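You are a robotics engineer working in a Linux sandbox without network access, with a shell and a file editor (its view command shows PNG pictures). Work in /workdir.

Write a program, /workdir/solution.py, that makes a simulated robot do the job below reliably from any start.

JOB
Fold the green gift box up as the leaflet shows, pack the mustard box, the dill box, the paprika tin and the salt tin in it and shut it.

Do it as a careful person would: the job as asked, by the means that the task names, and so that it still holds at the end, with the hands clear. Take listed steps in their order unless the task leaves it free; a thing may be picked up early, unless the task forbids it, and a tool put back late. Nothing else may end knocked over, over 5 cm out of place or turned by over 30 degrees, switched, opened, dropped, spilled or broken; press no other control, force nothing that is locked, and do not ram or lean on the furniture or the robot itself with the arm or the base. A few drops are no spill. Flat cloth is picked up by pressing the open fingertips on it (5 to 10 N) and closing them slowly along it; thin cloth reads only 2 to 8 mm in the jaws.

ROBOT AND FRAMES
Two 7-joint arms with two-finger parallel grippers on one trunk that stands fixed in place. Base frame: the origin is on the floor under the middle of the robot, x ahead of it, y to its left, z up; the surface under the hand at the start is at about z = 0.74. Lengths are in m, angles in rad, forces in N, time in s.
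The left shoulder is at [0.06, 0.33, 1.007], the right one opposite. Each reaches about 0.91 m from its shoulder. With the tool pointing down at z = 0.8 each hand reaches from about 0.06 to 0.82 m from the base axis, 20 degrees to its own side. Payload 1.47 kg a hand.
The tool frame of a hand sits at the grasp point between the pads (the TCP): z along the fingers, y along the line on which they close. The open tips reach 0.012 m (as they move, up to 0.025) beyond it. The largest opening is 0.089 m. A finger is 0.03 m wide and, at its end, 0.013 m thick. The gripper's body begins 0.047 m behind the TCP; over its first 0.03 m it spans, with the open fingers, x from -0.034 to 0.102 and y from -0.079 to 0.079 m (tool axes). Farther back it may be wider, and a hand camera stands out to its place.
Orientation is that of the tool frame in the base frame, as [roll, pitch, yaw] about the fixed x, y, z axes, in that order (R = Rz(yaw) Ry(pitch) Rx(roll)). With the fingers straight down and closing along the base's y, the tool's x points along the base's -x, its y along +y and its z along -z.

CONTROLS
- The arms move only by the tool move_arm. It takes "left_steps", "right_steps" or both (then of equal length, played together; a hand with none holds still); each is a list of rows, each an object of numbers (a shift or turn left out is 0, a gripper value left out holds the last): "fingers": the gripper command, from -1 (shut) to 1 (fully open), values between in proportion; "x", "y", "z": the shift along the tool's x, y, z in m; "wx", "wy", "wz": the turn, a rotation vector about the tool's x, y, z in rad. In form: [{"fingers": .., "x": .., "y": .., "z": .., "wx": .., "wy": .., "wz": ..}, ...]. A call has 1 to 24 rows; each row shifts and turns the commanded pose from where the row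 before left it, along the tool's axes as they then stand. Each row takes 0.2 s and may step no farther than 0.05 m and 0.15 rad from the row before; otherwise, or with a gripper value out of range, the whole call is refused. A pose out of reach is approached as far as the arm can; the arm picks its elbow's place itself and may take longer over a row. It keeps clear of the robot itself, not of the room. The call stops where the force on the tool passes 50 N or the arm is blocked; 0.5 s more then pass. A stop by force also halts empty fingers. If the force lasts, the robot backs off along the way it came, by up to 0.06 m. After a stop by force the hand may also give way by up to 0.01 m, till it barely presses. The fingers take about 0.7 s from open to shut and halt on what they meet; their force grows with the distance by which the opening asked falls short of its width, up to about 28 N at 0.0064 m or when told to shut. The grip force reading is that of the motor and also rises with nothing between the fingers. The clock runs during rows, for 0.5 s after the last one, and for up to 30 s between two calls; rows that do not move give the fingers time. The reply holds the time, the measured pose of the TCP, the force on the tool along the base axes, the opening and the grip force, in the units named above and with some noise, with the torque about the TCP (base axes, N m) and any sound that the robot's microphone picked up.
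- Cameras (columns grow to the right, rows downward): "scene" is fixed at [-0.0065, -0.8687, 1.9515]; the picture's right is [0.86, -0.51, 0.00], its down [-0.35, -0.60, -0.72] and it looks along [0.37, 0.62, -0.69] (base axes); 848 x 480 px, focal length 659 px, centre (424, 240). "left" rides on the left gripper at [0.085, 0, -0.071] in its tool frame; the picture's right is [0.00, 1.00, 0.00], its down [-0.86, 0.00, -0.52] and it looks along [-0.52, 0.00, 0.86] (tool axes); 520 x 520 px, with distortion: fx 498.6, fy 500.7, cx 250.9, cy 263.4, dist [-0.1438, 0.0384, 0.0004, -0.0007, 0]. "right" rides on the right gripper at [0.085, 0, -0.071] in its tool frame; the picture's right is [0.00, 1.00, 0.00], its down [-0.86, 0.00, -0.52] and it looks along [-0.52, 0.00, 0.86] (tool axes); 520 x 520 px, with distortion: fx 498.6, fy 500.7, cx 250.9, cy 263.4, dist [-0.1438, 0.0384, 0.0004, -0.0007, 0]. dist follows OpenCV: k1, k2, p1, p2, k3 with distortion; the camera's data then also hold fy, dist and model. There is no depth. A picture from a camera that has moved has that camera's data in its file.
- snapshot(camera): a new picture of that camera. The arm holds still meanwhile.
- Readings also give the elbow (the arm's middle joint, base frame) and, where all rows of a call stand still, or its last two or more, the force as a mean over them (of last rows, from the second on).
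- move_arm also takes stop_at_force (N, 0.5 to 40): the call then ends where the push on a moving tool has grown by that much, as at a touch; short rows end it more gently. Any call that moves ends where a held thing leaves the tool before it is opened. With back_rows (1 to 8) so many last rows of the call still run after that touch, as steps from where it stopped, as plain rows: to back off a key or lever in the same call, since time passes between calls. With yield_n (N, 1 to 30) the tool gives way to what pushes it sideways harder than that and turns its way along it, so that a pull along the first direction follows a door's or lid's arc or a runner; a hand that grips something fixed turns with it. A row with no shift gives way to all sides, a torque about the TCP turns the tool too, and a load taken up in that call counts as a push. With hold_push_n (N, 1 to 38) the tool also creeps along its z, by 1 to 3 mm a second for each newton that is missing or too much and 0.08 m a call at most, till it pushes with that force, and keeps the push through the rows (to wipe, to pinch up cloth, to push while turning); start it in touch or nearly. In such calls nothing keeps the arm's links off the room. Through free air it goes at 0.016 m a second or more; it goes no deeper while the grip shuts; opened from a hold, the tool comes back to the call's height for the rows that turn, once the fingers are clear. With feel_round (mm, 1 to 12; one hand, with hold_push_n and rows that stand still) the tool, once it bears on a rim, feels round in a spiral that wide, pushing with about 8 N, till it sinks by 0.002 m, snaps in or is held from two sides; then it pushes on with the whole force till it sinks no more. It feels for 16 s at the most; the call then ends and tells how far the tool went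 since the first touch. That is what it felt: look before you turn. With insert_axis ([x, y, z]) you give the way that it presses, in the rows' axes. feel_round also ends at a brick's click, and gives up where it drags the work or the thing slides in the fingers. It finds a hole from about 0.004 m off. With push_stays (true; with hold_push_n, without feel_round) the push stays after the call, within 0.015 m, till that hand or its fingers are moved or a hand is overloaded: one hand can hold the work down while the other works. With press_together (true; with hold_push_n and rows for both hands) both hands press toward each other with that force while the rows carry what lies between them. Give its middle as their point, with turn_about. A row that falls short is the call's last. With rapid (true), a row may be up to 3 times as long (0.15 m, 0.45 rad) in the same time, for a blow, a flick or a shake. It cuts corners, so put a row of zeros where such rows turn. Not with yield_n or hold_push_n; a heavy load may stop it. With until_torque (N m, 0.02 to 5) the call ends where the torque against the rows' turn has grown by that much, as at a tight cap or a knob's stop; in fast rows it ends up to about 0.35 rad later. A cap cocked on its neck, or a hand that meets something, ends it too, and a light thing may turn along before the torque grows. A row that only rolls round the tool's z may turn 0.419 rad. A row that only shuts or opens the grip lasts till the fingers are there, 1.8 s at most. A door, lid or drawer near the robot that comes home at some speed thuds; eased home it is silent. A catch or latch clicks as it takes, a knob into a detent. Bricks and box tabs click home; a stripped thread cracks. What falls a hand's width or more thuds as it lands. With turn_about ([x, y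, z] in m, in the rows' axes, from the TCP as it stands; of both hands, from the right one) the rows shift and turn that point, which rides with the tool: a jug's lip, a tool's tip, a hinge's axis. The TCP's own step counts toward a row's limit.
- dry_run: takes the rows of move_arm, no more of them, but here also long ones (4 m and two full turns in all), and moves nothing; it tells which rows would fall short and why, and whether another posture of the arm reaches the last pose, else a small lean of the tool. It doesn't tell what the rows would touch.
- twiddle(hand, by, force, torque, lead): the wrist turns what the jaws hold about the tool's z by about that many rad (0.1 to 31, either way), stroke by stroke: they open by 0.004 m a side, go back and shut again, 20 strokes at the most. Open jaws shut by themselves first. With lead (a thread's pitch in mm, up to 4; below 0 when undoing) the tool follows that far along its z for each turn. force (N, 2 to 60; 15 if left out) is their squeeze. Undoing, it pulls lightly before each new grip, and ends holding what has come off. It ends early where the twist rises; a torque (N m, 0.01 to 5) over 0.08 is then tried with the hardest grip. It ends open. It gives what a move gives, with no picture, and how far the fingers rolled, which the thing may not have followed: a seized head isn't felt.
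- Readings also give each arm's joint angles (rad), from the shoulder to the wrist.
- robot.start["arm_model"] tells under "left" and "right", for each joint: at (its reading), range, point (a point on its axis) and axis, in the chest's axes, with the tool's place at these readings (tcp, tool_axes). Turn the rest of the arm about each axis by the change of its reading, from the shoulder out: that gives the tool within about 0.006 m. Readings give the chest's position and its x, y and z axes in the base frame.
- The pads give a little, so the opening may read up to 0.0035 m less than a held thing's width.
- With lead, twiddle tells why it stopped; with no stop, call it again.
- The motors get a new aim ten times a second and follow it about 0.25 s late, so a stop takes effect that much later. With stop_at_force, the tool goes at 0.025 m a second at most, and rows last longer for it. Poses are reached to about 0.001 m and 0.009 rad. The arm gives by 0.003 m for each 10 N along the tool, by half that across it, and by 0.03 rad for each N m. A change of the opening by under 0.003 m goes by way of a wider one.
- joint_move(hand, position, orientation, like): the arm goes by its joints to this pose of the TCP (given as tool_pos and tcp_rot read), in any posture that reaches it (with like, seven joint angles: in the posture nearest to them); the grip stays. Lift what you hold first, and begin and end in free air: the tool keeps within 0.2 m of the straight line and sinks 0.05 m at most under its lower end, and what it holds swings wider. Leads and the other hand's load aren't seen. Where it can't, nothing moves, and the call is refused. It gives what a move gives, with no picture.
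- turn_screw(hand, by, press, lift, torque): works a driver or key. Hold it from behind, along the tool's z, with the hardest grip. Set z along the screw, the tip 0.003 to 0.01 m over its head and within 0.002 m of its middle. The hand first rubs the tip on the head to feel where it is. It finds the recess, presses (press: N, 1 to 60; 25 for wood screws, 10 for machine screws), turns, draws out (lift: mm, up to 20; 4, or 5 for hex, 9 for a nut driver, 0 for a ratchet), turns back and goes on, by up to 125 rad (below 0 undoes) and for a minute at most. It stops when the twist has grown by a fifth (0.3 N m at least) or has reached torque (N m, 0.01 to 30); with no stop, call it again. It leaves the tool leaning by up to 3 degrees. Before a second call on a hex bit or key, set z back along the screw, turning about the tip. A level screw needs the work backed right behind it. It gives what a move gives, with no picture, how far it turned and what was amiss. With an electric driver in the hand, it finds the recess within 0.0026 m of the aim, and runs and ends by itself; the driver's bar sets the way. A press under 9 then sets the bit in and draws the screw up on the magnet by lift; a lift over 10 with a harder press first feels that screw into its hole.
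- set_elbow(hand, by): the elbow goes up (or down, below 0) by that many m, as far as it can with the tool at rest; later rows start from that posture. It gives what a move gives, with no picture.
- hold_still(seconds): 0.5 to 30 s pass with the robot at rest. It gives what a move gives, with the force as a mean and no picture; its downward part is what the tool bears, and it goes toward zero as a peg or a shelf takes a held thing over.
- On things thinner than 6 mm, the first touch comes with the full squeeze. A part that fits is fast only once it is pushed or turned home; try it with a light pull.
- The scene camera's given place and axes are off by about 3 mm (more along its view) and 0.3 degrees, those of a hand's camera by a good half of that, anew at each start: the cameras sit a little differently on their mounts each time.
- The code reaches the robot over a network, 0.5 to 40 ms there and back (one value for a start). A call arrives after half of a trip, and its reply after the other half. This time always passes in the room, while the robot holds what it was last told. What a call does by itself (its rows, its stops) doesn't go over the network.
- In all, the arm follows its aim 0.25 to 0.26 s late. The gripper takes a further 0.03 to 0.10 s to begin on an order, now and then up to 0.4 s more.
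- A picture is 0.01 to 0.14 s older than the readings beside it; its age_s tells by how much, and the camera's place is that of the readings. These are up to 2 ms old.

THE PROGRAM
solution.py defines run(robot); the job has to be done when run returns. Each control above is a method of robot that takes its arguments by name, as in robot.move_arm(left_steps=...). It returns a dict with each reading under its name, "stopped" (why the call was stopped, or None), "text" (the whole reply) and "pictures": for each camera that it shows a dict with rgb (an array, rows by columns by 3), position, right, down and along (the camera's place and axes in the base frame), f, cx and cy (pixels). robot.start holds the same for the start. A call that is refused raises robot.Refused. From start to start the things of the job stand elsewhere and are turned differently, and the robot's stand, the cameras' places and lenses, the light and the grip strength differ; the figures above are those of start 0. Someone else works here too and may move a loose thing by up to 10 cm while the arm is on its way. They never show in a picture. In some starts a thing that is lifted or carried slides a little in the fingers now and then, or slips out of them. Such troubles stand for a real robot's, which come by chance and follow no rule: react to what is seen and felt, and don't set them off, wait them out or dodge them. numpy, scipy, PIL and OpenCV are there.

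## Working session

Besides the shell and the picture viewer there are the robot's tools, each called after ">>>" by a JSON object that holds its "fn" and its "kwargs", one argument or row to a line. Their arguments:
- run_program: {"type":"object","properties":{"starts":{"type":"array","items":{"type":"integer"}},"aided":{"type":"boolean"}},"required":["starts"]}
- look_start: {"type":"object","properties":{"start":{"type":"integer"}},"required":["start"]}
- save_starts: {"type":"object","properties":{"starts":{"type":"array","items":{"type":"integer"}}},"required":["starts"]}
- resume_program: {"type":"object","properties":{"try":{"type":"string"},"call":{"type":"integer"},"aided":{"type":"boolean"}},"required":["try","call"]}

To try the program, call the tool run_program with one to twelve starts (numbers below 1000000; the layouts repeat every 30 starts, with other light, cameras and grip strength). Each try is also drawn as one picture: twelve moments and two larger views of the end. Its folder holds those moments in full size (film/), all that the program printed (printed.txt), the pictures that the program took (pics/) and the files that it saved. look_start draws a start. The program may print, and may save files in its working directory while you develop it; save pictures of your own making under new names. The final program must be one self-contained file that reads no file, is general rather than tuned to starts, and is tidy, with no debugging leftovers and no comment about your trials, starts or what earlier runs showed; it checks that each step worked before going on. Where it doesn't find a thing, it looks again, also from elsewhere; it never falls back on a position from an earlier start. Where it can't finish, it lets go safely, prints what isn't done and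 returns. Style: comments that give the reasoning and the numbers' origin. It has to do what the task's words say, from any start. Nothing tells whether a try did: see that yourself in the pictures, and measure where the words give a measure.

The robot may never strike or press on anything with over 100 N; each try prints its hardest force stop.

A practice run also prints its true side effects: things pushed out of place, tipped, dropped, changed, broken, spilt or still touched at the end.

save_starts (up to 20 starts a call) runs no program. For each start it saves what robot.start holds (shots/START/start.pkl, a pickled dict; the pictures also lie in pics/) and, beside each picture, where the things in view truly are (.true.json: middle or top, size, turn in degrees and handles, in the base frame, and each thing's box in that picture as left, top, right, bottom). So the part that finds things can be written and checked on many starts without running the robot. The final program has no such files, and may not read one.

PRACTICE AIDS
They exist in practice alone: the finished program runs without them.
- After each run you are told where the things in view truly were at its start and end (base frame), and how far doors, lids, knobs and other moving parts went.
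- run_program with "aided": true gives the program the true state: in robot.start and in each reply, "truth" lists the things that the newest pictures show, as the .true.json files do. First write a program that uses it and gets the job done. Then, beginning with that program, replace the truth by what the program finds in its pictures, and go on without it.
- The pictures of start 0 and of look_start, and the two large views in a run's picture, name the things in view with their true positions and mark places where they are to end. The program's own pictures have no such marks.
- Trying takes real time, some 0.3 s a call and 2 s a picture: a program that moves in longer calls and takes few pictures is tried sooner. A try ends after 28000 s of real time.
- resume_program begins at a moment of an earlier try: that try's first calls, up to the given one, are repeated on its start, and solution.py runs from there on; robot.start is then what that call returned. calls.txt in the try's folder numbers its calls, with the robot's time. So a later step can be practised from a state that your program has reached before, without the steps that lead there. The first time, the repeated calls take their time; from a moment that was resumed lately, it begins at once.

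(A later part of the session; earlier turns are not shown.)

```bash
cd /workdir; wc -l src/*; cat src/a_geometry.py src/b_arms.py
```

```text
   179 src/a_geometry.py
   305 src/b_arms.py
   298 src/c_vision.py
   183 src/d_scene.py
   807 src/e_steps.py
   103 src/f_job.py
     2 src/y_fixed.py
   124 src/z_dev.py
  2001 total
import contextlib
import functools
import itertools
import math
import re
from collections import namedtuple

import cv2
import numpy as np
from scipy.spatial.transform import Rotation

# ---------------------------------------------------------------------------
# Geometry. Lengths are in mm and angles in degrees; only the class Arms talks
# to the robot in m and rad.
# ---------------------------------------------------------------------------

U, V, UP = np.eye(3)
OTHER = {"left": "right", "right": "left"}
TABLE = 740.0       # height of the table's top

# A pose of the TCP, and the opening that goes with it (None: as it is).
Pose = namedtuple("Pose", "p R opening", defaults=[None])


class Failed(Exception):
    """A step could not be done."""


def sin(a):
    return math.sin(math.radians(a))


def cos(a):
    return math.cos(math.radians(a))


def wrap(a):
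    return (a + 180) % 360 - 180


def vec(*v):
    return np.array(v, float)


def unit(v):
    return np.asarray(v, float) / np.linalg.norm(v)


def turn(axis, angle):
    return cv2.Rodrigues(unit(axis) * math.radians(angle))[0]


def turn_between(R0, R1):
    """The rotation vector (rad, in the axes of R0) that leads from R0 to R1."""
    return cv2.Rodrigues(R0.T @ R1)[0].ravel()


def between_poses(a, b, share):
    return Pose(a.p + share * (b.p - a.p), a.R @ cv2.Rodrigues(share * turn_between(a.R, b.R))[0])


def axes(z, x):
    """Tool axes with the fingers along z and the camera as near to x as can be."""
    z = unit(z)
    x = unit(np.asarray(x, float) - z * np.dot(x, z))
    return np.column_stack([x, np.cross(z, x), z])


def leaning(towards, angle):
    """The fingers' direction when the wrist leans from upright towards a level direction."""
    return -unit([towards[0], towards[1], 0]) * sin(angle) - UP * cos(angle)


def tip_length(opening):
    """How far the tips stand beyond the TCP. They ride on 55 mm links: 12 mm open, 24.5 mm shut."""
    return math.sqrt(55 ** 2 - (opening / 2 - 9) ** 2) - 29.76


def shifted(pose, by):
    return pose._replace(p=pose.p + by)


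def swung(pose, spot, axis, angle):
    """The pose turned about a spot that is given in its own axes."""
    arm, R = pose.R @ spot, turn(axis, angle)
    return pose._replace(p=pose.p + arm - R @ arm, R=R @ pose.R)


def backed(pose, by):
    """The pose drawn back along its own fingers."""
    return shifted(pose, -by * pose.R[:, 2])


# ---------------------------------------------------------------------------
# The blank, measured in rectified pictures. Box axes: u to the right, v towards
# the lid, w up, from the middle of the floor's underside.
# ---------------------------------------------------------------------------

CARD = 3.0                          # thickness; the creases lie half way up
HALF_U, HALF_V = 98.0, 56.5         # creases round the floor
WALL = 61.0                         # height of front and back wall
EAR_U = 95.0                        # creases of the ears
SIDE, STRIP, INNER = 61.5, 6.8, 59.2    # outer wall, wall top, inner wall
LID, TUCK = 110.0, 54.5
WING_U = 87.5                       # creases of the lid's wings
FLAP_U = HALF_U + SIDE + STRIP + INNER      # end of a flat side flap
TUCK_V = HALF_V + WALL + LID + TUCK         # end of the flat tuck flap

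# A panel hangs on its parent by a crease; `out` is the way it points while flat.
Panel = namedtuple("Panel", "parent crease out outline")


def blank_panels():
    def mirrored(half):
        return half + [(-u, v) for u, v in reversed(half)]

    top_v, lid_v = HALF_V + WALL, HALF_V + WALL + LID
    notch = [(11 * cos(a), 11 * sin(a) - top_v) for a in (0, 30, 60, 80)]
    panels = {
        "floor": Panel(None, None, None, mirrored([(HALF_U, -HALF_V), (HALF_U, HALF_V)])),
        "front": Panel("floor", (0, -HALF_V), (0, -1), mirrored([(EAR_U, -HALF_V), (EAR_U, -top_v)] + notch)),
        "back": Panel("floor", (0, HALF_V), (0, 1), mirrored([(EAR_U, HALF_V), (EAR_U, top_v)])),
        "lid": Panel("back", (0, top_v), (0, 1), mirrored([(WING_U, top_v), (WING_U, lid_v)])),
        "tuck": Panel("lid", (0, lid_v), (0, 1),
                      mirrored([(82.5, lid_v), (82.5, 262), (80, 272), (72.5, 279.5), (62.5, TUCK_V)])),
    }
    ear = [(EAR_U, 59.5), (143.5, 59.5), (147.5, 63.5), (147.5, 100), (123, 114.5), (EAR_U, 114.5)]
    wing = [(WING_U, 119), (103, 124.5), (121, 139.5), (139, 166), (139, 202), (WING_U, 220)]
    for s in (-1, 1):
        for wall, f in (("front", -1), ("back", 1)):
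            panels[wall + " ear", s] = Panel(wall, (s * EAR_U, 0), (s, 0), [(s * u, f * v) for u, v in ear])
        panels["wing", s] = Panel("lid", (s * WING_U, 0), (s, 0), [(s * u, v) for u, v in wing])
        parent, u = "floor", HALF_U
        for name, width, near, far in (("outer", SIDE, 57.5, 57.5), ("strip", STRIP, 53.5, 53.5), ("inner", INNER, 53.5, 50.5)):
            outline = [(s * u, -near), (s * (u + width), -far), (s * (u + width), far), (s * u, near)]
            panels[name, s] = Panel(parent, (s * u, 0), (s, 0), outline)
            parent, u = (name, s), u + width
    return panels


PANELS = blank_panels()


class Box:
    """Where the box lies and how far each crease is folded (0 is flat, inwards counts up)."""

    def __init__(self, x, y, yaw, folds=None):
        self.x, self.y, self.yaw = x, y, yaw
        self.folds = dict(folds or {})
        self.origin = vec(x, y, TABLE)
        self.R = turn(UP, yaw)

    def at(self, x, y, yaw):
        return Box(x, y, yaw, self.folds)

    def folded(self, folds):
        return Box(self.x, self.y, self.yaw, {**self.folds, **folds})

    def to_base(self, points):
        return np.asarray(points, float) @ self.R.T + self.origin

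    def from_base(self, points):
        return (np.asarray(points, float) - self.origin) @ self.R

    def frames(self):
        """For each panel (R, t), which take its points on the flat blank to the base frame."""
        frames = {"floor": (self.R, self.origin)}
        for name, panel in PANELS.items():
            if panel.parent:
                R, t = frames[panel.parent]
                crease = vec(*panel.crease, CARD / 2)
                fold = turn((panel.out[1], -panel.out[0], 0), self.folds.get(name, 0.0))
                frames[name] = (R @ fold, t + R @ (crease - fold @ crease))
        return frames

    def pose(self, point, z, x, opening, spot=(0, 0)):
        """The pose that puts a spot of the fingertips (tool x, y) on a point; all in box axes."""
        R = self.R @ axes(z, x)
        return Pose(self.to_base(point) - R @ vec(*spot, tip_length(opening)), R, opening)


# ---------------------------------------------------------------------------
# The arms: their reach, the room they take, and their moves.
# ---------------------------------------------------------------------------

EASY, DOABLE = 0.9, 1.4     # strains of an arm: one to plan for, and one to put up with


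class Chain:
    """The kinematics of one arm, from the model that the robot gives."""

    def __init__(self, model, chest, chest_axes):
        A = np.array(chest_axes, float).T
        self.zero = np.array(model["at"])
        self.low, self.high = (np.array(model["range"]) + (0.1, -0.1)).T
        self.points = 1000 * (np.array(model["point"]) @ A.T + chest)
        self.axes = np.array([unit(A @ a) for a in model["axis"]])
        self.tcp = 1000 * (A @ model["tcp"] + chest)
        self.R = Rotation.from_matrix(A @ np.array(model["tool_axes"]).T).as_matrix()
        self.shoulder = self.points[0]
        self.twists = np.zeros((7, 4, 4))       # how points move as each joint begins to turn
        self.twists[:, :3, :3] = np.cross(np.eye(3), self.axes[:, None])
        self.twists[:, :3, 3] = np.cross(self.points, self.axes)

    def forward(self, q):
        """The TCP's pose, and for each joint the matrix that takes its link from the model's place to its own."""
        angles = (q - self.zero)[:, None, None]
        links = np.eye(4) + np.sin(angles) * self.twists + (1 - np.cos(angles)) * (self.twists @ self.twists)
        for i in range(1, 7):
            links[i] = links[i - 1] @ links[i]
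        R, t = links[6, :3, :3], links[6, :3, 3]
        return Pose(R @ self.tcp + t, R @ self.R), links

    def jacobian(self, q):
        """The TCP's pose, and how fast it shifts (in m) and turns as each joint turns."""
        pose, links = self.forward(q)
        R, t = links[:, :3, :3], links[:, :3, 3]
        shifts = R @ (self.twists[:, :3, :3] @ ((pose.p - t)[:, None] @ R).transpose(0, 2, 1) + self.twists[:, :3, 3:])
        return pose, shifts[:, :, 0].T / 1000, (R @ self.axes[:, :, None])[:, :, 0].T

    def near(self, pose, q):
        """Joint angles for the pose, found from q, with the elbow up; None if there are none."""
        q = np.array(q, float)
        for i in range(40):
            now, shifts, turns = self.jacobian(q)
            miss = np.concatenate([(pose.p - now.p) / 1000, 0.3 * now.R @ turn_between(now.R, pose.R)])
            J = np.vstack([shifts, 0.3 * turns])
            inverse = J.T @ np.linalg.inv(J @ J.T + 1e-4 * np.eye(6))
            step = inverse @ miss
            if i < 30:      # the spare freedom goes to untwisting the upper arm, which lifts the elbow
                spare = np.eye(7)[2] - inverse @ J[:, 2]
                step -= (q[2] + step[2]) * spare / max(spare[2], 0.3)
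            size = np.abs(step).max()
            q = np.clip(q + step * 0.5 / max(size, 0.5), self.low, self.high)
            if size < 2e-3:
                break
        return q if np.linalg.norm(miss) < 3e-3 else None

    def strain(self, q):
        """Low for an easy posture: elbow up and bent, wrist away from its stops."""
        return (2 * abs(q[2]) + 0.2 * abs(q[4]) + 0.1 * abs(q[6]) + 3 * max(0, abs(q[6]) - 2.7)
                + 3 * max(0, 0.95 - q[3]) + 2 * max(0, 0.3 - q[5]))

    def solve(self, pose):
        """The easiest posture for the pose, or None."""
        d = pose.p - 250 * pose.R[:, 2] - self.shoulder
        if np.linalg.norm(d) > 740:     # upper arm 293, forearm 351, wrist offset 76
            return None
        swing = math.atan2(d[1], d[0]) * self.axes[0][2]
        found = [self.near(pose, [swing, 0.2, 0, 1.8, 0, 1.2, roll]) for roll in (-1.6, 1.6)]
        return min((q for q in found if q is not None), key=self.strain, default=None)

    def follow(self, poses):
        """Postures along a path, or None if some part of it is out of reach."""
        postures = [self.solve(poses[0])]
        for pose in poses[1:]:
            if postures[-1] is not None:
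                postures.append(self.near(pose, postures[-1]))
        return None if postures[-1] is None else postures

    def balls(self, q, opening, sway=0):
        """Balls that fill out the hand and the forearm, if the elbow may be `sway` mm off its place."""
        pose, links = self.forward(q)
        elbow, wrist = (links[i, :3] @ (*self.points[i], 1) for i in (3, 5))
        return np.vstack([hand_balls(pose._replace(opening=opening)), np.linspace((*wrist, 55), (*elbow, 55 + sway), 5)])


def hand_balls(pose):
    """Balls (x, y, z, radius) that fill out the wrist, the camera and the fingers; sized from pictures."""
    h, t = pose.opening / 2, tip_length(pose.opening)
    balls = [(0, 0, -160, 48), (0, 0, -220, 52), (-40, 0, -98, 27), (88, 0, -85, 22), (60, 0, -105, 15)]
    for s in (-1, 1):
        balls += [(0, s * (h + 4), t - 12, 14), (0, s * (h + 8), t - 34, 16), (0, s * (h + 19), t - 54, 16),
                  (0, s * 68, -54, 14), (0, s * 64, -78, 18), (0, s * 24, -72, 27), (0, s * 16, -112, 38)]
    balls = np.array(balls, float)
    balls[:, :3] = balls[:, :3] @ pose.R.T + pose.p
    return balls


# A block is something to keep clear of: its middle, its axes and its half sizes.
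Block = namedtuple("Block", "middle R half")


def card_blocks(box, names=PANELS):
    blocks, frames = [], box.frames()
    for name in names:
        (R, t), outline = frames[name], np.array(PANELS[name].outline)
        low, high = np.r_[outline.min(0), 0], np.r_[outline.max(0), CARD]
        blocks.append(Block(R @ (low + high) / 2 + t, R, (high - low) / 2))
    return blocks


def gap_to_blocks(balls, blocks):
    middles, Rs, halves = (np.array(part) for part in zip(*blocks))
    local = np.einsum("bnj,bjk->bnk", balls[None, :, :3] - middles[:, None], Rs)
    outside = np.maximum(np.abs(local) - halves[:, None], 0)
    return (np.linalg.norm(outside, axis=2) - balls[:, 3]).min()


def gap_between(balls, others):
    apart = np.linalg.norm(balls[:, None, :3] - others[None, :, :3], axis=2)
    return (apart - balls[:, 3:] - others[:, 3]).min()


class Arms:
    """Turns paths of poses into the robot's rows and keeps track of where the arms are aimed."""

    def __init__(self, robot):
        self.robot = robot
        self.reading = start = robot.start
        self.chains = {hand: Chain(start["arm_model"][hand], start["chest position"], start["chest axes"])
                       for hand in OTHER}
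        self.aim = {hand: self.pose(hand) for hand in OTHER}
        self.unsure = set()     # hands whose aim the robot has moved by itself
        self.holding = {}       # the force (a vector) with which a hand holds the work down
        self.clicks = 0         # how many have been heard

    def call(self, control, **arguments):
        reply = getattr(self.robot, control)(**arguments)
        self.clicks += str(reply.get("heard")).count("click")
        return reply

    def pose(self, hand):
        R = Rotation.from_euler("xyz", self.reading[hand + "_tcp_rot"]).as_matrix()
        return Pose(1000 * np.array(self.reading[hand + "_tool_pos"]), R)

    def opening(self, hand):
        return 1000 * self.reading[hand + "_opening"]

    def tip(self, hand):
        pose = self.pose(hand)
        return pose.p + pose.R[:, 2] * tip_length(self.opening(hand))

    def force(self, hand):
        return np.array(self.reading.get(hand + "_mean force", self.reading[hand + "_ft_force"]))

    def joints(self, hand):
        return np.array(self.reading[hand + "_joint angles"])

    def balls(self, hand):
        return self.chains[hand].balls(self.joints(hand), self.opening(hand))

    def give(self, hand):
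        """The matrix of how far the hand gives, in mm for each newton: each joint by 1 mrad for a N m, and
        0.26 mm on top of that (fitted to pushes on a table). It does not give straight along the force."""
        shifts = self.chains[hand].jacobian(self.joints(hand))[1]
        return shifts @ shifts.T + 0.26 * np.eye(3)

    def steps(self, hand, path, speed):
        """The path cut into poses a row apart: `speed` mm and 0.14 rad at most (the robot allows 0.15)."""
        last, steps = self.aim[hand], []
        for pose in path:
            angle = np.linalg.norm(turn_between(last.R, pose.R))
            n = max(1, math.ceil(np.linalg.norm(pose.p - last.p) / speed), math.ceil(angle / 0.14))
            steps += [between_poses(last, pose, k / n)._replace(opening=pose.opening) for k in range(1, n + 1)]
            last = pose
        return steps

    def send(self, hand, steps, **options):
        """One call of move_arm. Returns why it stopped, or None."""
        rows, last = [], self.aim[hand]
        self.holding.pop(hand, None)
        for pose in steps:
            values = np.r_[last.R.T @ (pose.p - last.p) / 1000, turn_between(last.R, pose.R)]
            rows.append(dict(zip(("x", "y", "z", "wx", "wy", "wz"), values.tolist())))
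            if pose.opening is not None:
                rows[-1]["fingers"] = float(np.clip(pose.opening / 44.5 - 1, -1, 1))
            last = pose
        self.reading = self.call("move_arm", **{hand + "_steps": rows}, **options)
        stopped, fell_short = self.reading["stopped"], "out of reach" in self.reading["text"]
        if fell_short and not stopped and np.linalg.norm(self.pose(hand).p - last.p) > 10:
            stopped = "sent out of its reach"
        # Rows count from the robot's own aim, which can't be read. The pose shows it to about 1 mm,
        # and less well under a load, so a reading is only blended in unless the robot has moved the aim.
        force = self.force(hand)
        loaded = np.linalg.norm(force) > 1.5
        share = 1.0 if stopped or fell_short or hand in self.unsure else 0.0 if loaded else 0.4
        self.aim[hand] = between_poses(last, shifted(self.pose(hand), -self.give(hand) @ force * loaded), share)
        if not loaded:
            self.unsure.discard(hand)
        # A jolt on either hand ends the push of the one that holds the work down; it is then taken up anew.
        other = OTHER[hand]
        if other in self.holding and self.force(other)[2] < -0.5 * self.holding[other][2]:
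            self.aim[other] = self.pose(other)
            self.hold_down(other, self.holding[other])
        return stopped

    def move(self, hand, path, speed=45, holding=False):
        """Follows the path. Card that both fingers touched counts as a held thing, and the robot
        halts when it leaves them; unless something is meant to be held, the move then goes on."""
        steps = self.steps(hand, path, speed)
        while steps:
            stopped = self.send(hand, steps[:24])
            if not stopped:
                steps = steps[24:]
            elif "held thing" in stopped and not holding or f"({OTHER[hand]} hand)" in stopped:
                row = re.search(r"row (\d+)", stopped)
                steps = self.steps(hand, steps[min(int(row.group(1)) if row else 24, 24, len(steps)) - 1:], speed)
            else:
                raise Failed(f"the {hand} hand was {stopped}")

    def hold_down(self, hand, force):
        self.push(hand, [self.aim[hand]] * 12, force, push_stays=True)
        self.holding[hand] = force

    def push(self, hand, path, force, in_touch=True, **options):
        """Follows a short path while pushing with a steady force.

        In touch, the aim has to creep the way that the arm gives, or the force would come out askew."""
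        axis = unit(self.give(hand) @ force if in_touch else force)
        steps = self.steps(hand, path, 45)
        self.unsure.add(hand)
        stopped = self.send(hand, steps, hold_push_n=float(force @ axis), insert_axis=(self.aim[hand].R.T @ axis).tolist(), **options)
        if not stopped:
            self.aim[hand] = self.aim[hand]._replace(R=steps[-1].R)

    def touch(self, hand, pose, newtons=2):
        """Creeps towards the pose; true if something was met on the way."""
        return bool(self.send(hand, self.steps(hand, [pose], 2)[:24], stop_at_force=newtons))

    def grip(self, hand, opening):
        """Sets the fingers and returns the opening at which they came to rest."""
        self.move(hand, [self.aim[hand]._replace(opening=opening)])
        return self.opening(hand)

    def wait(self, seconds):
        self.reading = self.call("hold_still", seconds=seconds)

    def travel(self, hand, goal, blocks, holding=False):
        """Goes through free air to the pose, clear of the blocks and of the other arm.

        The way is planned in joint angles, so that the wrist unwinds the right way round and
        the elbow stays up; it is then sent as rows."""
        chain, others = self.chains[hand], self.balls(OTHER[hand])
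        opening = max(self.opening(hand), goal.opening or 0)
        first, last = self.joints(hand), chain.solve(goal)
        if last is None or gap_between(chain.balls(last, opening), others) < 0:
            raise Failed(f"the {hand} hand cannot get to {goal.p.round()}")

        def between(q0, q1):
            n = math.ceil(max(np.abs(q1 - q0).max() / 0.05, 1))
            return [q0 + (q1 - q0) * k / n for k in range(1, n + 1)]

        def gap(q):
            balls = chain.balls(q, opening)
            return min(gap_to_blocks(balls, blocks), gap_between(balls, others) - 15)

        def drawn_back(q):
            """The posture itself, and ones with the hand drawn back, higher or nearer to the shoulder."""
            pose = chain.forward(q)[0]
            home = unit((chain.shoulder - pose.p) * [1, 1, 0])
            found = [chain.near(shifted(backed(pose, back), UP * up + home * nearer), q) for back, up, nearer
                     in ((70, 0, 0), (0, 90, 20), (0, 60, 120), (90, 90, 40), (0, 180, 60), (0, 260, 140))]
            return [q] + [v for v in found if v is not None]

        def length(way):
            return sum(np.abs(b - a).max() for a, b in zip(way, way[1:]))

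        # The ends may lie closer to the work than the 25 mm wanted on the way.
        ends = [(chain.forward(q)[0].p, gap(q) - 3) for q in (first, last)]

        def clear(q):
            p = chain.forward(q)[0].p
            return gap(q) >= min(25, *(least + 0.1 * np.linalg.norm(p - end) for end, least in ends))

        ways = sorted(([first, a, b, last] for a in drawn_back(first) for b in drawn_back(last)), key=length)
        for way in ways:
            postures = [q for a, b in zip(way, way[1:]) if a is not b for q in between(a, b)]
            if all(map(clear, postures)):
                break
        else:
            raise Failed(f"no free way for the {hand} hand to {goal.p.round()}")
        path = [chain.forward(q)[0]._replace(opening=goal.opening) for q in postures[:-1]]
        self.move(hand, thinned(self.aim[hand], path + [goal]), holding=holding)


def thinned(start, path):
    """Leaves out poses of a dense path as long as each row stays within the robot's limits."""
    kept = [start]
    for pose, following in zip(path, path[1:]):
        if (np.linalg.norm(following.p - kept[-1].p) > 45
                or np.linalg.norm(turn_between(kept[-1].R, following.R)) > 0.14):
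            kept.append(pose)
    return kept[1:] + path[-1:]
```

```bash
cd /workdir; cat src/c_vision.py src/d_scene.py
```

```text
# ---------------------------------------------------------------------------
# Seeing. A thing is found by its colour, and then measured by fitting the
# silhouette of its known shape to the pictures.
# ---------------------------------------------------------------------------

AGREED = 0.7        # a silhouette that fits agrees to 0.9 or more, a wrong one to about 0.3


def ramp(values, no, yes):
    """0 at `no` and beyond, 1 at `yes` and beyond."""
    return np.clip((values - no) / (yes - no), 0, 1)


def square(size):
    return np.ones((size, size), np.uint8)


def filled(shape, polygons):
    image = np.zeros(shape, np.uint8)
    for polygon in polygons:
        cv2.fillPoly(image, [np.round(16 * polygon).astype(np.int32)], 1, shift=4)
    return np.float32(image)


class Picture:
    """A picture without its lens distortion. Its colours are kept as logarithms of ratios,
    which shadows and the exposure leave alone."""

    def __init__(self, data, robot_balls, shift):
        self.R = np.array([data["right"], data["down"], data["along"]])
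        self.place = 1000 * np.array(data["position"]) + shift @ self.R
        self.K = np.array([[data["f"], 0, data["cx"]], [0, data.get("fy", data["f"]), data["cy"]], [0, 0, 1]])
        rgb = cv2.undistort(np.float32(data["rgb"]), self.K, np.array(data.get("dist", np.zeros(5)), float))
        self.rgb = cv2.GaussianBlur(rgb, (0, 0), 0.7)
        red, green, blue = cv2.split(np.log(self.rgb + 4))
        self.red_green, self.green_blue, self.light = red - green, green - blue, (red + green + blue) / 3
        self.seen = np.ones(red.shape, np.float32)      # 0 where the robot is in the way
        for ball in robot_balls:
            depth = (ball[:3] - self.place) @ self.R[2]
            if depth > 1.6 * ball[3]:
                middle = self.pixels(ball[:3]).round().astype(int).tolist()
                cv2.circle(self.seen, middle, round(1.5 * ball[3] * data["f"] / depth), 0, -1)

    def pixels(self, points):
        seen_from_here = (np.asarray(points) - self.place) @ self.R.T @ self.K.T
        return seen_from_here[..., :2] / np.maximum(seen_from_here[..., 2:], 5)

    def middle(self, z):
        """Where the line of sight meets a level plane."""
        return self.place + self.R[2] * (z - self.place[2]) / self.R[2, 2]

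    def silhouette(self, faces):
        return filled(self.seen.shape, map(self.pixels, faces))


class Map:
    """A level plane from above: 1 where some picture shows the colour, -1 where none does,
    0 where nothing is seen. Unless told otherwise, it covers all that the arms can reach."""

    def __init__(self, pictures, colour, z, middle=(620, 25), half=(380, 775), cell=3.0):
        self.cell = cell
        self.x, self.y = np.meshgrid(*(np.arange(m - h, m + h, cell) for m, h in zip(middle, half)))
        layers = []
        for picture in pictures:
            where = np.float32(picture.pixels(np.dstack([self.x, self.y, np.full(self.x.shape, z)])))
            image = np.where(picture.seen > 0, cv2.GaussianBlur(colour(picture), (0, 0), 1), np.float32("nan"))
            layers.append(cv2.remap(image, where, None, cv2.INTER_NEAREST, borderValue=math.nan))
        self.values = np.nan_to_num(2 * np.fmax.reduce(layers) - 1)

    def drawn(self, outlines, yaw, reach):
        """The outlines, turned by the yaw, as cells round the middle of a square of that reach."""
        half, fine = math.ceil(reach / self.cell), 3
        to_cells = turn(UP, yaw)[:2, :2].T * fine / self.cell
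        size = 2 * half + 1
        image = filled((fine * size,) * 2, (outline[:, :2] @ to_cells + fine * half + 1 for outline in outlines))
        return cv2.resize(image, (size, size), interpolation=cv2.INTER_AREA)

    def weighed(self, weights):
        return cv2.filter2D(self.values, -1, weights, borderType=cv2.BORDER_CONSTANT)

    def best(self, scores_at, yaws):
        """The best score, and its place (x, y, yaw)."""
        found = []
        for yaw in yaws:
            scores = scores_at(yaw)
            cell = scores.argmax()
            found.append((scores.flat[cell], vec(self.x.flat[cell], self.y.flat[cell], yaw)))
        return max(found, key=lambda item: item[0])

    def search(self, outlines, yaws):
        """The place at which a shape covers most of the colour and has least of it round about."""
        reach = max(np.linalg.norm(outline[:, :2], axis=1).max() for outline in outlines) + 5 * self.cell

        def scores_at(yaw):
            shape = self.drawn(outlines, yaw, reach)
            return self.weighed(2 * shape - cv2.dilate(shape, square(9)))

        return self.best(scores_at, yaws)[1]


class Fit:
    """Fits a shape to pictures. `faces(values, picture)` gives its faces for the values that are sought."""

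    def __init__(self, pictures, colour, faces):
        self.views = [(picture, colour(picture)) for picture in pictures]
        self.faces = faces

    def misfit(self, values, blur):
        """Where silhouette and colour differ, blurred over that many pixels. Its square is an area in pixels."""
        parts = []
        for picture, colour in self.views:
            differing = (picture.silhouette(self.faces(values, picture)) - colour) * picture.seen
            small = cv2.resize(differing, None, fx=1 / blur, fy=1 / blur, interpolation=cv2.INTER_AREA)
            parts.append(blur * cv2.GaussianBlur(small, (0, 0), 1).ravel())
        return np.concatenate(parts)

    def wrong_area(self, values):
        return float(np.square(self.misfit(values, 4)).sum())

    def refine(self, guess, steps, blurs):
        """Gauss-Newton from coarse to fine. A value's step moves its edge by about a pixel.
        A faint pull towards the guess keeps those values in place that the pictures don't show."""
        values, pull = np.array(guess, float), 0.02
        for blur in blurs:
            moves = np.diag(steps) * blur / 2
            for _ in range(6):
                J = np.array([self.misfit(values + move, blur) - self.misfit(values - move, blur) for move in moves]) / blur
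                change = np.linalg.solve(J @ J.T + (pull + 2 / blur) * np.eye(len(values)),
                                         -J @ self.misfit(values, blur) - pull * (values - guess) / steps)
                values += np.clip(change, -3 * blur, 3 * blur) * steps
                if np.abs(change).max() < 0.1 * blur:
                    break
        return values

    def agreement(self, values):
        """1 if all along the outline the colour is inside and not outside, 0 if the two don't differ."""
        good, length = 0.0, 0.0
        for picture, colour in self.views:
            shape = cv2.morphologyEx(picture.silhouette(self.faces(values, picture)), cv2.MORPH_CLOSE, square(7))
            inside = cv2.erode(shape, square(7)) - cv2.erode(shape, square(11))
            outside = cv2.dilate(shape, square(11)) - cv2.dilate(shape, square(7))
            good += ((inside * (colour > 0.5) + outside * (colour < 0.5)) * picture.seen).sum()
            length += ((inside + outside) * picture.seen).sum()
        return 2 * good / length - 1 if length > 400 else 0.0


# The card.

def card_colour(picture):
    """Red against green is about -0.4 on the card, 0 on grey things and 0.3 on the wood."""
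    card = np.float32((picture.red_green < -0.13) & (picture.green_blue > -0.04))
    # A threshold moves a blurred edge towards its darker side. Along the outline, the card's share
    # of each pixel is therefore taken from where the pixel lies between its neighbours.
    near = cv2.getStructuringElement(cv2.MORPH_ELLIPSE, (9, 9))
    green = picture.rgb[..., 1] - picture.rgb[..., 0]
    share = (green - cv2.erode(green, near)) / (cv2.morphologyEx(green, cv2.MORPH_GRADIENT, near) + 1e-3)
    return np.where(cv2.morphologyEx(card, cv2.MORPH_GRADIENT, near) > 0, ramp(share, 0.2, 0.8), card)


def card_faces(box, eye):
    """The side of each panel that is turned to the eye. The cut edges are brown and don't count."""
    faces = []
    for name, (R, t) in box.frames().items():
        outline = np.array(PANELS[name].outline)
        w = CARD if (eye - t) @ R[:, 2] > CARD / 2 else 0.0
        faces.append(np.c_[outline, np.full(len(outline), w)] @ R.T + t)
    return faces


PLACE_STEPS = [0.8, 0.8, 0.3]       # mm, mm, degrees: about a pixel each, seen from 0.4 m


def box_fit(pictures, box, creases=()):
    """The fit of the box's place and of these creases, the values to begin with, and the box for given values."""
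    def box_of(values):
        return box.at(*values[:3]).folded(dict(zip(creases, values[3:])))

    fit = Fit(pictures, card_colour, lambda values, picture: card_faces(box_of(values), picture.place))
    return fit, vec(box.x, box.y, box.yaw, *(box.folds.get(name, 0.0) for name in creases)), box_of


def measure_box(pictures, box, creases=()):
    """The box as the pictures show it, if it is roughly where it is thought to be; else None."""
    fit, values, box_of = box_fit(pictures, box)
    fit, values, box_of = box_fit(pictures, box_of(fit.refine(values, PLACE_STEPS, (16, 8))), creases)
    # A crease may be far from where it is thought to be; another angle has to fit clearly better.
    for i in range(3, len(values)):
        others = [np.r_[values[:i], angle, values[i + 1:]] for angle in range(-50, 111, 10)]
        panel = list(PANELS).index(creases[i - 3])
        others = [other for other in others if card_faces(box_of(other), UP)[panel][:, 2].min() > TABLE - 3]
        best = min(others, key=fit.wrong_area, default=values)
        if fit.wrong_area(best) < fit.wrong_area(values) - 250:
            values = best
    values = fit.refine(values, PLACE_STEPS + [0.6] * len(creases), (8, 4, 2))
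    return box_of(values) if fit.agreement(values) > AGREED else None


def search_box(pictures, box, yaws, creases=()):
    """The box wherever the pictures show it, or None."""
    place = Map(pictures, card_colour, TABLE + CARD).search(card_faces(box.at(0, 0, 0), 2000 * UP), yaws)
    return measure_box(pictures, box.at(*place), creases)


def box_moved(picture, box):
    """Whether a picture from close by fits a box that lies 2 to 10 cm off clearly better."""
    fit, values, _ = box_fit([picture], box)
    shifts = [r * vec(cos(a), sin(a), 0) for r in (20, 40, 70, 100) for a in range(0, 360, 30)]
    return min(fit.wrong_area(values + shift) for shift in shifts) < 0.5 * fit.wrong_area(values) - 2000


def calibrated(pictures, cameras, box):
    """The flat blank, and how far each camera is from its given place (along its own axes).

    That error is about 2 mm and turns with the hand, so views with different headings show it."""
    def faces(values, picture):
        shift = values[3:].reshape(-1, 3)[list(OTHER).index(cameras[pictures.index(picture)])]
        return [face - shift @ picture.R for face in card_faces(box.at(*values[:3]), picture.place)]

    fit = Fit(pictures, card_colour, faces)
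    values = fit.refine(np.r_[box.x, box.y, box.yaw, np.zeros(6)], PLACE_STEPS + [0.8, 0.8, 2.0] * 2, (8, 4, 2))
    if fit.agreement(values) < AGREED or np.abs(values[3:].reshape(-1, 3)[:, :2]).max() > 7:
        return None     # the blank was moved between the pictures
    return box.at(*values[:3]), dict(zip(OTHER, values[3:].reshape(-1, 3)))


# The table and the tray.

def wood_colour(picture):
    """Red against blue is 0.65 or more on the wood, and 0.4 at most on the tray and the floor."""
    return ramp(picture.red_green + picture.green_blue, 0.45, 0.62) * ramp(picture.green_blue - picture.red_green, 0.45, 0.3)


def table_edge(pictures):
    """The x of the table's front edge. Card may jut out over it and tells nothing."""
    wood, card = Map(pictures, wood_colour, TABLE), Map(pictures, card_colour, TABLE)
    wood_beyond = np.cumsum((wood.values * (card.values < 0)).sum(axis=0)[::-1])
    return wood.x[0, ::-1][wood_beyond.argmax()]


def rectangle(length, width):
    return np.array([(-1, -1), (1, -1), (1, 1), (-1, 1)]) * (length / 2, width / 2)


TRAY_SIZE = (270.0, 170.0, 12.0)
TRAY_FLOOR = 4.0


def search_tray(pictures, near):
    """The tray's place: the rectangle round the spices that is not wood."""
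    view = Map(pictures, lambda picture: 1 - wood_colour(picture), TABLE + TRAY_SIZE[2], near, (200, 200))
    return view.search([rectangle(*TRAY_SIZE[:2])], range(0, 180, 3))


# The spices. Each is 18 mm high and has a white label in the middle of its coloured top.
# The ramps reach from a white thing to the colour; glare leaves about half of that.

def mustard_colour(picture):
    return ramp(picture.green_blue - picture.red_green, 0.1, 0.5) * (picture.red_green > 0)


def dill_colour(picture):
    return ramp(picture.green_blue, 0.1, -0.3)


def paprika_colour(picture):
    return ramp(picture.red_green - picture.green_blue, 0.0, 0.5)


def salt_colour(picture):
    grey = ramp(np.abs(picture.red_green) + np.abs(picture.green_blue), 0.6, 0.4)
    return grey * ramp(cv2.dilate(picture.light, square(81)) - picture.light, 0.3, 1.3)     # darker than its label


Spice = namedtuple("Spice", "colour outline label width round")
SPICE_HEIGHT = 18.0
SPICE_TOP = TABLE + TRAY_FLOOR + SPICE_HEIGHT
SPICE_BOX = rectangle(66, 42), rectangle(56, 16), 42.0, False
SPICE_TIN = np.array([(23 * cos(a), 23 * sin(a)) for a in range(0, 360, 15)]), rectangle(29, 11), 46.0, True
SPICES = {"mustard box": Spice(mustard_colour, *SPICE_BOX), "dill box": Spice(dill_colour, *SPICE_BOX),
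          "paprika tin": Spice(paprika_colour, *SPICE_TIN), "salt tin": Spice(salt_colour, *SPICE_TIN)}


def search_spice(picture, spice, top, near, reach):
    """The place (x, y, yaw) of a spice whose top is at this height, within reach of a spot; or None.

    The top must have more of the colour than both its label and its surroundings."""
    view = Map([picture], spice.colour, top, near[:2], (reach + 45,) * 2, 1.5)

    def scores_at(yaw):
        label, face, wider = (view.drawn([outline], yaw, 55) for outline in (spice.label, spice.outline, 1.35 * spice.outline))
        on_label, on_face, round_about = (view.weighed(part / part.sum()) for part in (label, face - label, wider - face))
        return np.sqrt(np.maximum(on_face - on_label, 0) * np.maximum(on_face - round_about, 0))

    score, place = view.best(scores_at, range(0, 180, 15))
    score, place = view.best(scores_at, np.arange(-8, 9, 2) + place[2])
    return place if score > 0.7 else None     # a spice scores 0.9 to 1.6, other things 0.5 at most


# ---------------------------------------------------------------------------
# The scene: what is known of the things on the table, and the ways to look at
# them and to get to them.
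# ---------------------------------------------------------------------------

SIDE_OF = {"left": 1, "right": -1}      # the sign of y on that hand's side


def view_pose(target, heading, towards, tilt):
    """The camera 430 mm from the target, from where it takes in the whole blank. The fingers point
    towards the heading, 31 degrees off the line of sight."""
    along = leaning(towards, tilt)
    R = axes(along, heading) @ turn(V, 31.2)
    return Pose(target - 430 * along - R @ vec(85, 0, -71), R, 89)


class Scene:
    def __init__(self, robot):
        self.arms = Arms(robot)
        self.shifts = dict.fromkeys(("left", "right", "scene"), np.zeros(3))
        self.busy = set()       # hands that are at work on something
        self.box = None
        self.edge = None        # x of the table's front edge
        self.tray = None        # x, y, yaw
        self.spices = {}        # x, y, yaw of those that have been found and not yet taken

    # Keeping clear.

    def obstacles(self):
        """The leaflet, which leans at the back of the table, and the tray with its spices."""
        blocks = []
        if self.edge is not None:
            R = turn(V, 20)
            blocks.append(Block(vec(self.edge + 410, 200, TABLE) + R @ (100, 0, 160), R, vec(100, 350, 160)))
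        if self.tray is not None:
            half = vec(*TRAY_SIZE[:2], SPICE_TOP - TABLE) / 2
            blocks.append(Block(vec(*self.tray[:2], TABLE + half[2]), turn(UP, self.tray[2]), half))
        return blocks

    def blocks(self):
        table = Block(vec(0, 0, TABLE - 50), np.eye(3), vec(2000, 2000, 50))
        return [table] + self.obstacles() + (card_blocks(self.box) if self.box else [])

    def rim(self):
        """The tray's rim as a string of small balls."""
        corners = rectangle(*TRAY_SIZE[:2]) @ turn(UP, self.tray[2])[:2, :2].T + self.tray[:2]
        return np.array([(*point, TABLE + 8, 3) for i in range(4) for point in np.linspace(corners[i - 1], corners[i], 25)])

    def tray_gap(self, box):
        return gap_to_blocks(self.rim(), card_blocks(box))

    def effort(self, hand, poses):
        """The arm's worst strain on its way through the poses; infinite if it can't get through."""
        chain = self.arms.chains[hand]
        if min(gap_to_blocks(hand_balls(pose), self.obstacles()) for pose in poses) < 8:
            return math.inf
        postures = chain.follow(poses)
        return max(map(chain.strain, postures)) if postures else math.inf

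    # Getting about.

    def park(self, hand):
        pose = Pose(vec(380, 440 * SIDE_OF[hand], 1040), axes(-UP, U))
        if np.linalg.norm(self.arms.aim[hand].p - pose.p) > 10:
            self.arms.travel(hand, pose, self.blocks())

    def go(self, hand, pose, holding=False):
        if OTHER[hand] not in self.busy:
            self.park(OTHER[hand])
        self.arms.travel(hand, pose, self.blocks(), holding)

    def reach(self, hand, pose, back=50):
        """Goes behind a pose at the box, makes sure that the box is still there, and comes up along the fingers."""
        self.go(hand, backed(pose, back))
        if not self.busy and box_moved(self.picture(hand), self.box):
            thought = self.box
            self.survey(hand)
            if np.linalg.norm(self.box.origin - thought.origin) > 5 or abs(self.box.yaw - thought.yaw) > 3:
                raise Failed("the box is no longer where it was")
            self.go(hand, backed(pose, back))
        self.busy.add(hand)
        self.arms.move(hand, [pose], 25)

    def withdraw(self, hand, by=70):
        self.arms.move(hand, [backed(self.arms.aim[hand], by)])
        self.busy.discard(hand)

    def let_go(self):
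        """Takes both hands off whatever they are doing. The one that holds the work down goes last,
        unless it hems the other in."""
        for hand in 2 * sorted(self.busy, key=lambda hand: hand in self.arms.holding):
            if hand in self.busy:
                with contextlib.suppress(Failed):
                    if self.arms.opening(hand) > 1.5:
                        self.arms.grip(hand, min(self.arms.opening(hand) + 25, 89))
                    self.withdraw(hand, 100)
        if self.busy:
            raise Failed("a hand cannot be drawn back")

    # Looking.

    def picture(self, camera):
        data = self.arms.call("snapshot", camera=camera)["pictures"][camera]
        return Picture(data, np.vstack([self.arms.balls(hand) for hand in OTHER]), self.shifts[camera])

    def look_at(self, hand, target, towards=None, least_tilt=0, turns=(0, 40, -40)):
        """A picture from as nearly above the target as the arm can manage, or None. The camera stands
        off towards the shoulder unless told otherwise."""
        chain, other = self.arms.chains[hand], OTHER[hand]
        away = unit((target - chain.shoulder) * [1, 1, 0])
        for tilt, angle in itertools.product(range(least_tilt, 46, 10), turns):
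            pose = view_pose(target, turn(UP, angle) @ away, -away if towards is None else towards, tilt)
            q = chain.solve(pose)
            if q is None or chain.strain(q) > DOABLE:
                continue
            if other not in self.busy or gap_between(chain.balls(q, 89), self.arms.balls(other)) > 30:
                self.go(hand, pose)
                return self.picture(hand)
        return None

    def sweep(self, first=()):
        """Pictures of these spots, and then of the whole table, part by part."""
        for x, y in [*first, *((620, y) for y in (-200, -450, 50, 300))]:
            picture = self.look_at("left" if y > 150 else "right", vec(x, y, TABLE))
            if picture:
                yield picture

    def find_blank(self):
        """Finds the flat blank, and with its help the cameras' errors and the table's edge."""
        def views():
            yield [self.picture(camera) for camera in self.shifts]
            for picture in self.sweep():
                yield [picture, self.picture("scene")]

        for pictures in views():
            self.box = search_box(pictures, Box(0, 0, 0), range(-180, 180, 6))
            if self.box:
                middle = self.box.to_base((0, 40, 0))
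                pictures = [self.look_at("left", middle, turns=(110, -110)), self.look_at("left", middle), self.look_at("right", middle)]
                result = all(pictures) and calibrated(pictures, ("left", "left", "right"), self.box)
                if result:
                    self.box, shifts = result
                    self.shifts.update(shifts)
                    self.edge = table_edge(pictures)
                    return
        raise Failed("the flat box is not to be seen")

    def find_spices(self, names, near):
        """Looks near a spot, then wherever one of them has turned up, then all over the table."""
        for picture in self.sweep([near]):
            for name in {*names, *self.spices}:
                place = search_spice(picture, SPICES[name], SPICE_TOP, picture.middle(SPICE_TOP), 230)
                if place is not None:
                    self.spices[name] = place
            missing = [name for name in names if name not in self.spices]
            if not missing:
                return
        raise Failed(f"the {missing[0]} is not to be seen")

    def find_tray(self):
        """Finds the spices, which are first sought beside the blank, and the tray round them."""
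        self.find_spices(SPICES, (self.edge + 230, self.box.y - 400))
        middle = np.mean([place[:2] for place in self.spices.values()], axis=0)
        self.tray = search_tray([next(self.sweep([middle]))], middle)

    def survey(self, hand, creases=(), least_tilt=0):
        """Measures anew where the box is and how far these creases are folded. Returns the picture."""
        if self.box.folds.get("back", 0) > 60:      # the raised lid creeps, and each degree of it would look like 1 mm
            creases = list(dict.fromkeys([*creases, "lid"]))
        for viewer, tilt in ((hand, least_tilt), (OTHER[hand], least_tilt), (hand, 30), (OTHER[hand], 30)):
            corners = np.vstack(card_faces(self.box, UP))
            middle = (corners.min(0) + corners.max(0)) / 2
            middle = np.mean([middle, middle, *(block.middle for block in card_blocks(self.box, creases))], axis=0)
            picture = self.look_at(viewer, middle, vec(-0.5, SIDE_OF[viewer], 0), tilt) or self.look_at(viewer, middle)
            box = picture and (measure_box([picture], self.box, creases)
                               or search_box([picture], self.box, self.box.yaw + np.arange(-45, 46, 5), creases))
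            if box:
                self.box = box
                return picture
            self.let_go()
        raise Failed("the box is not to be seen, or not in the shape that it should have")
```

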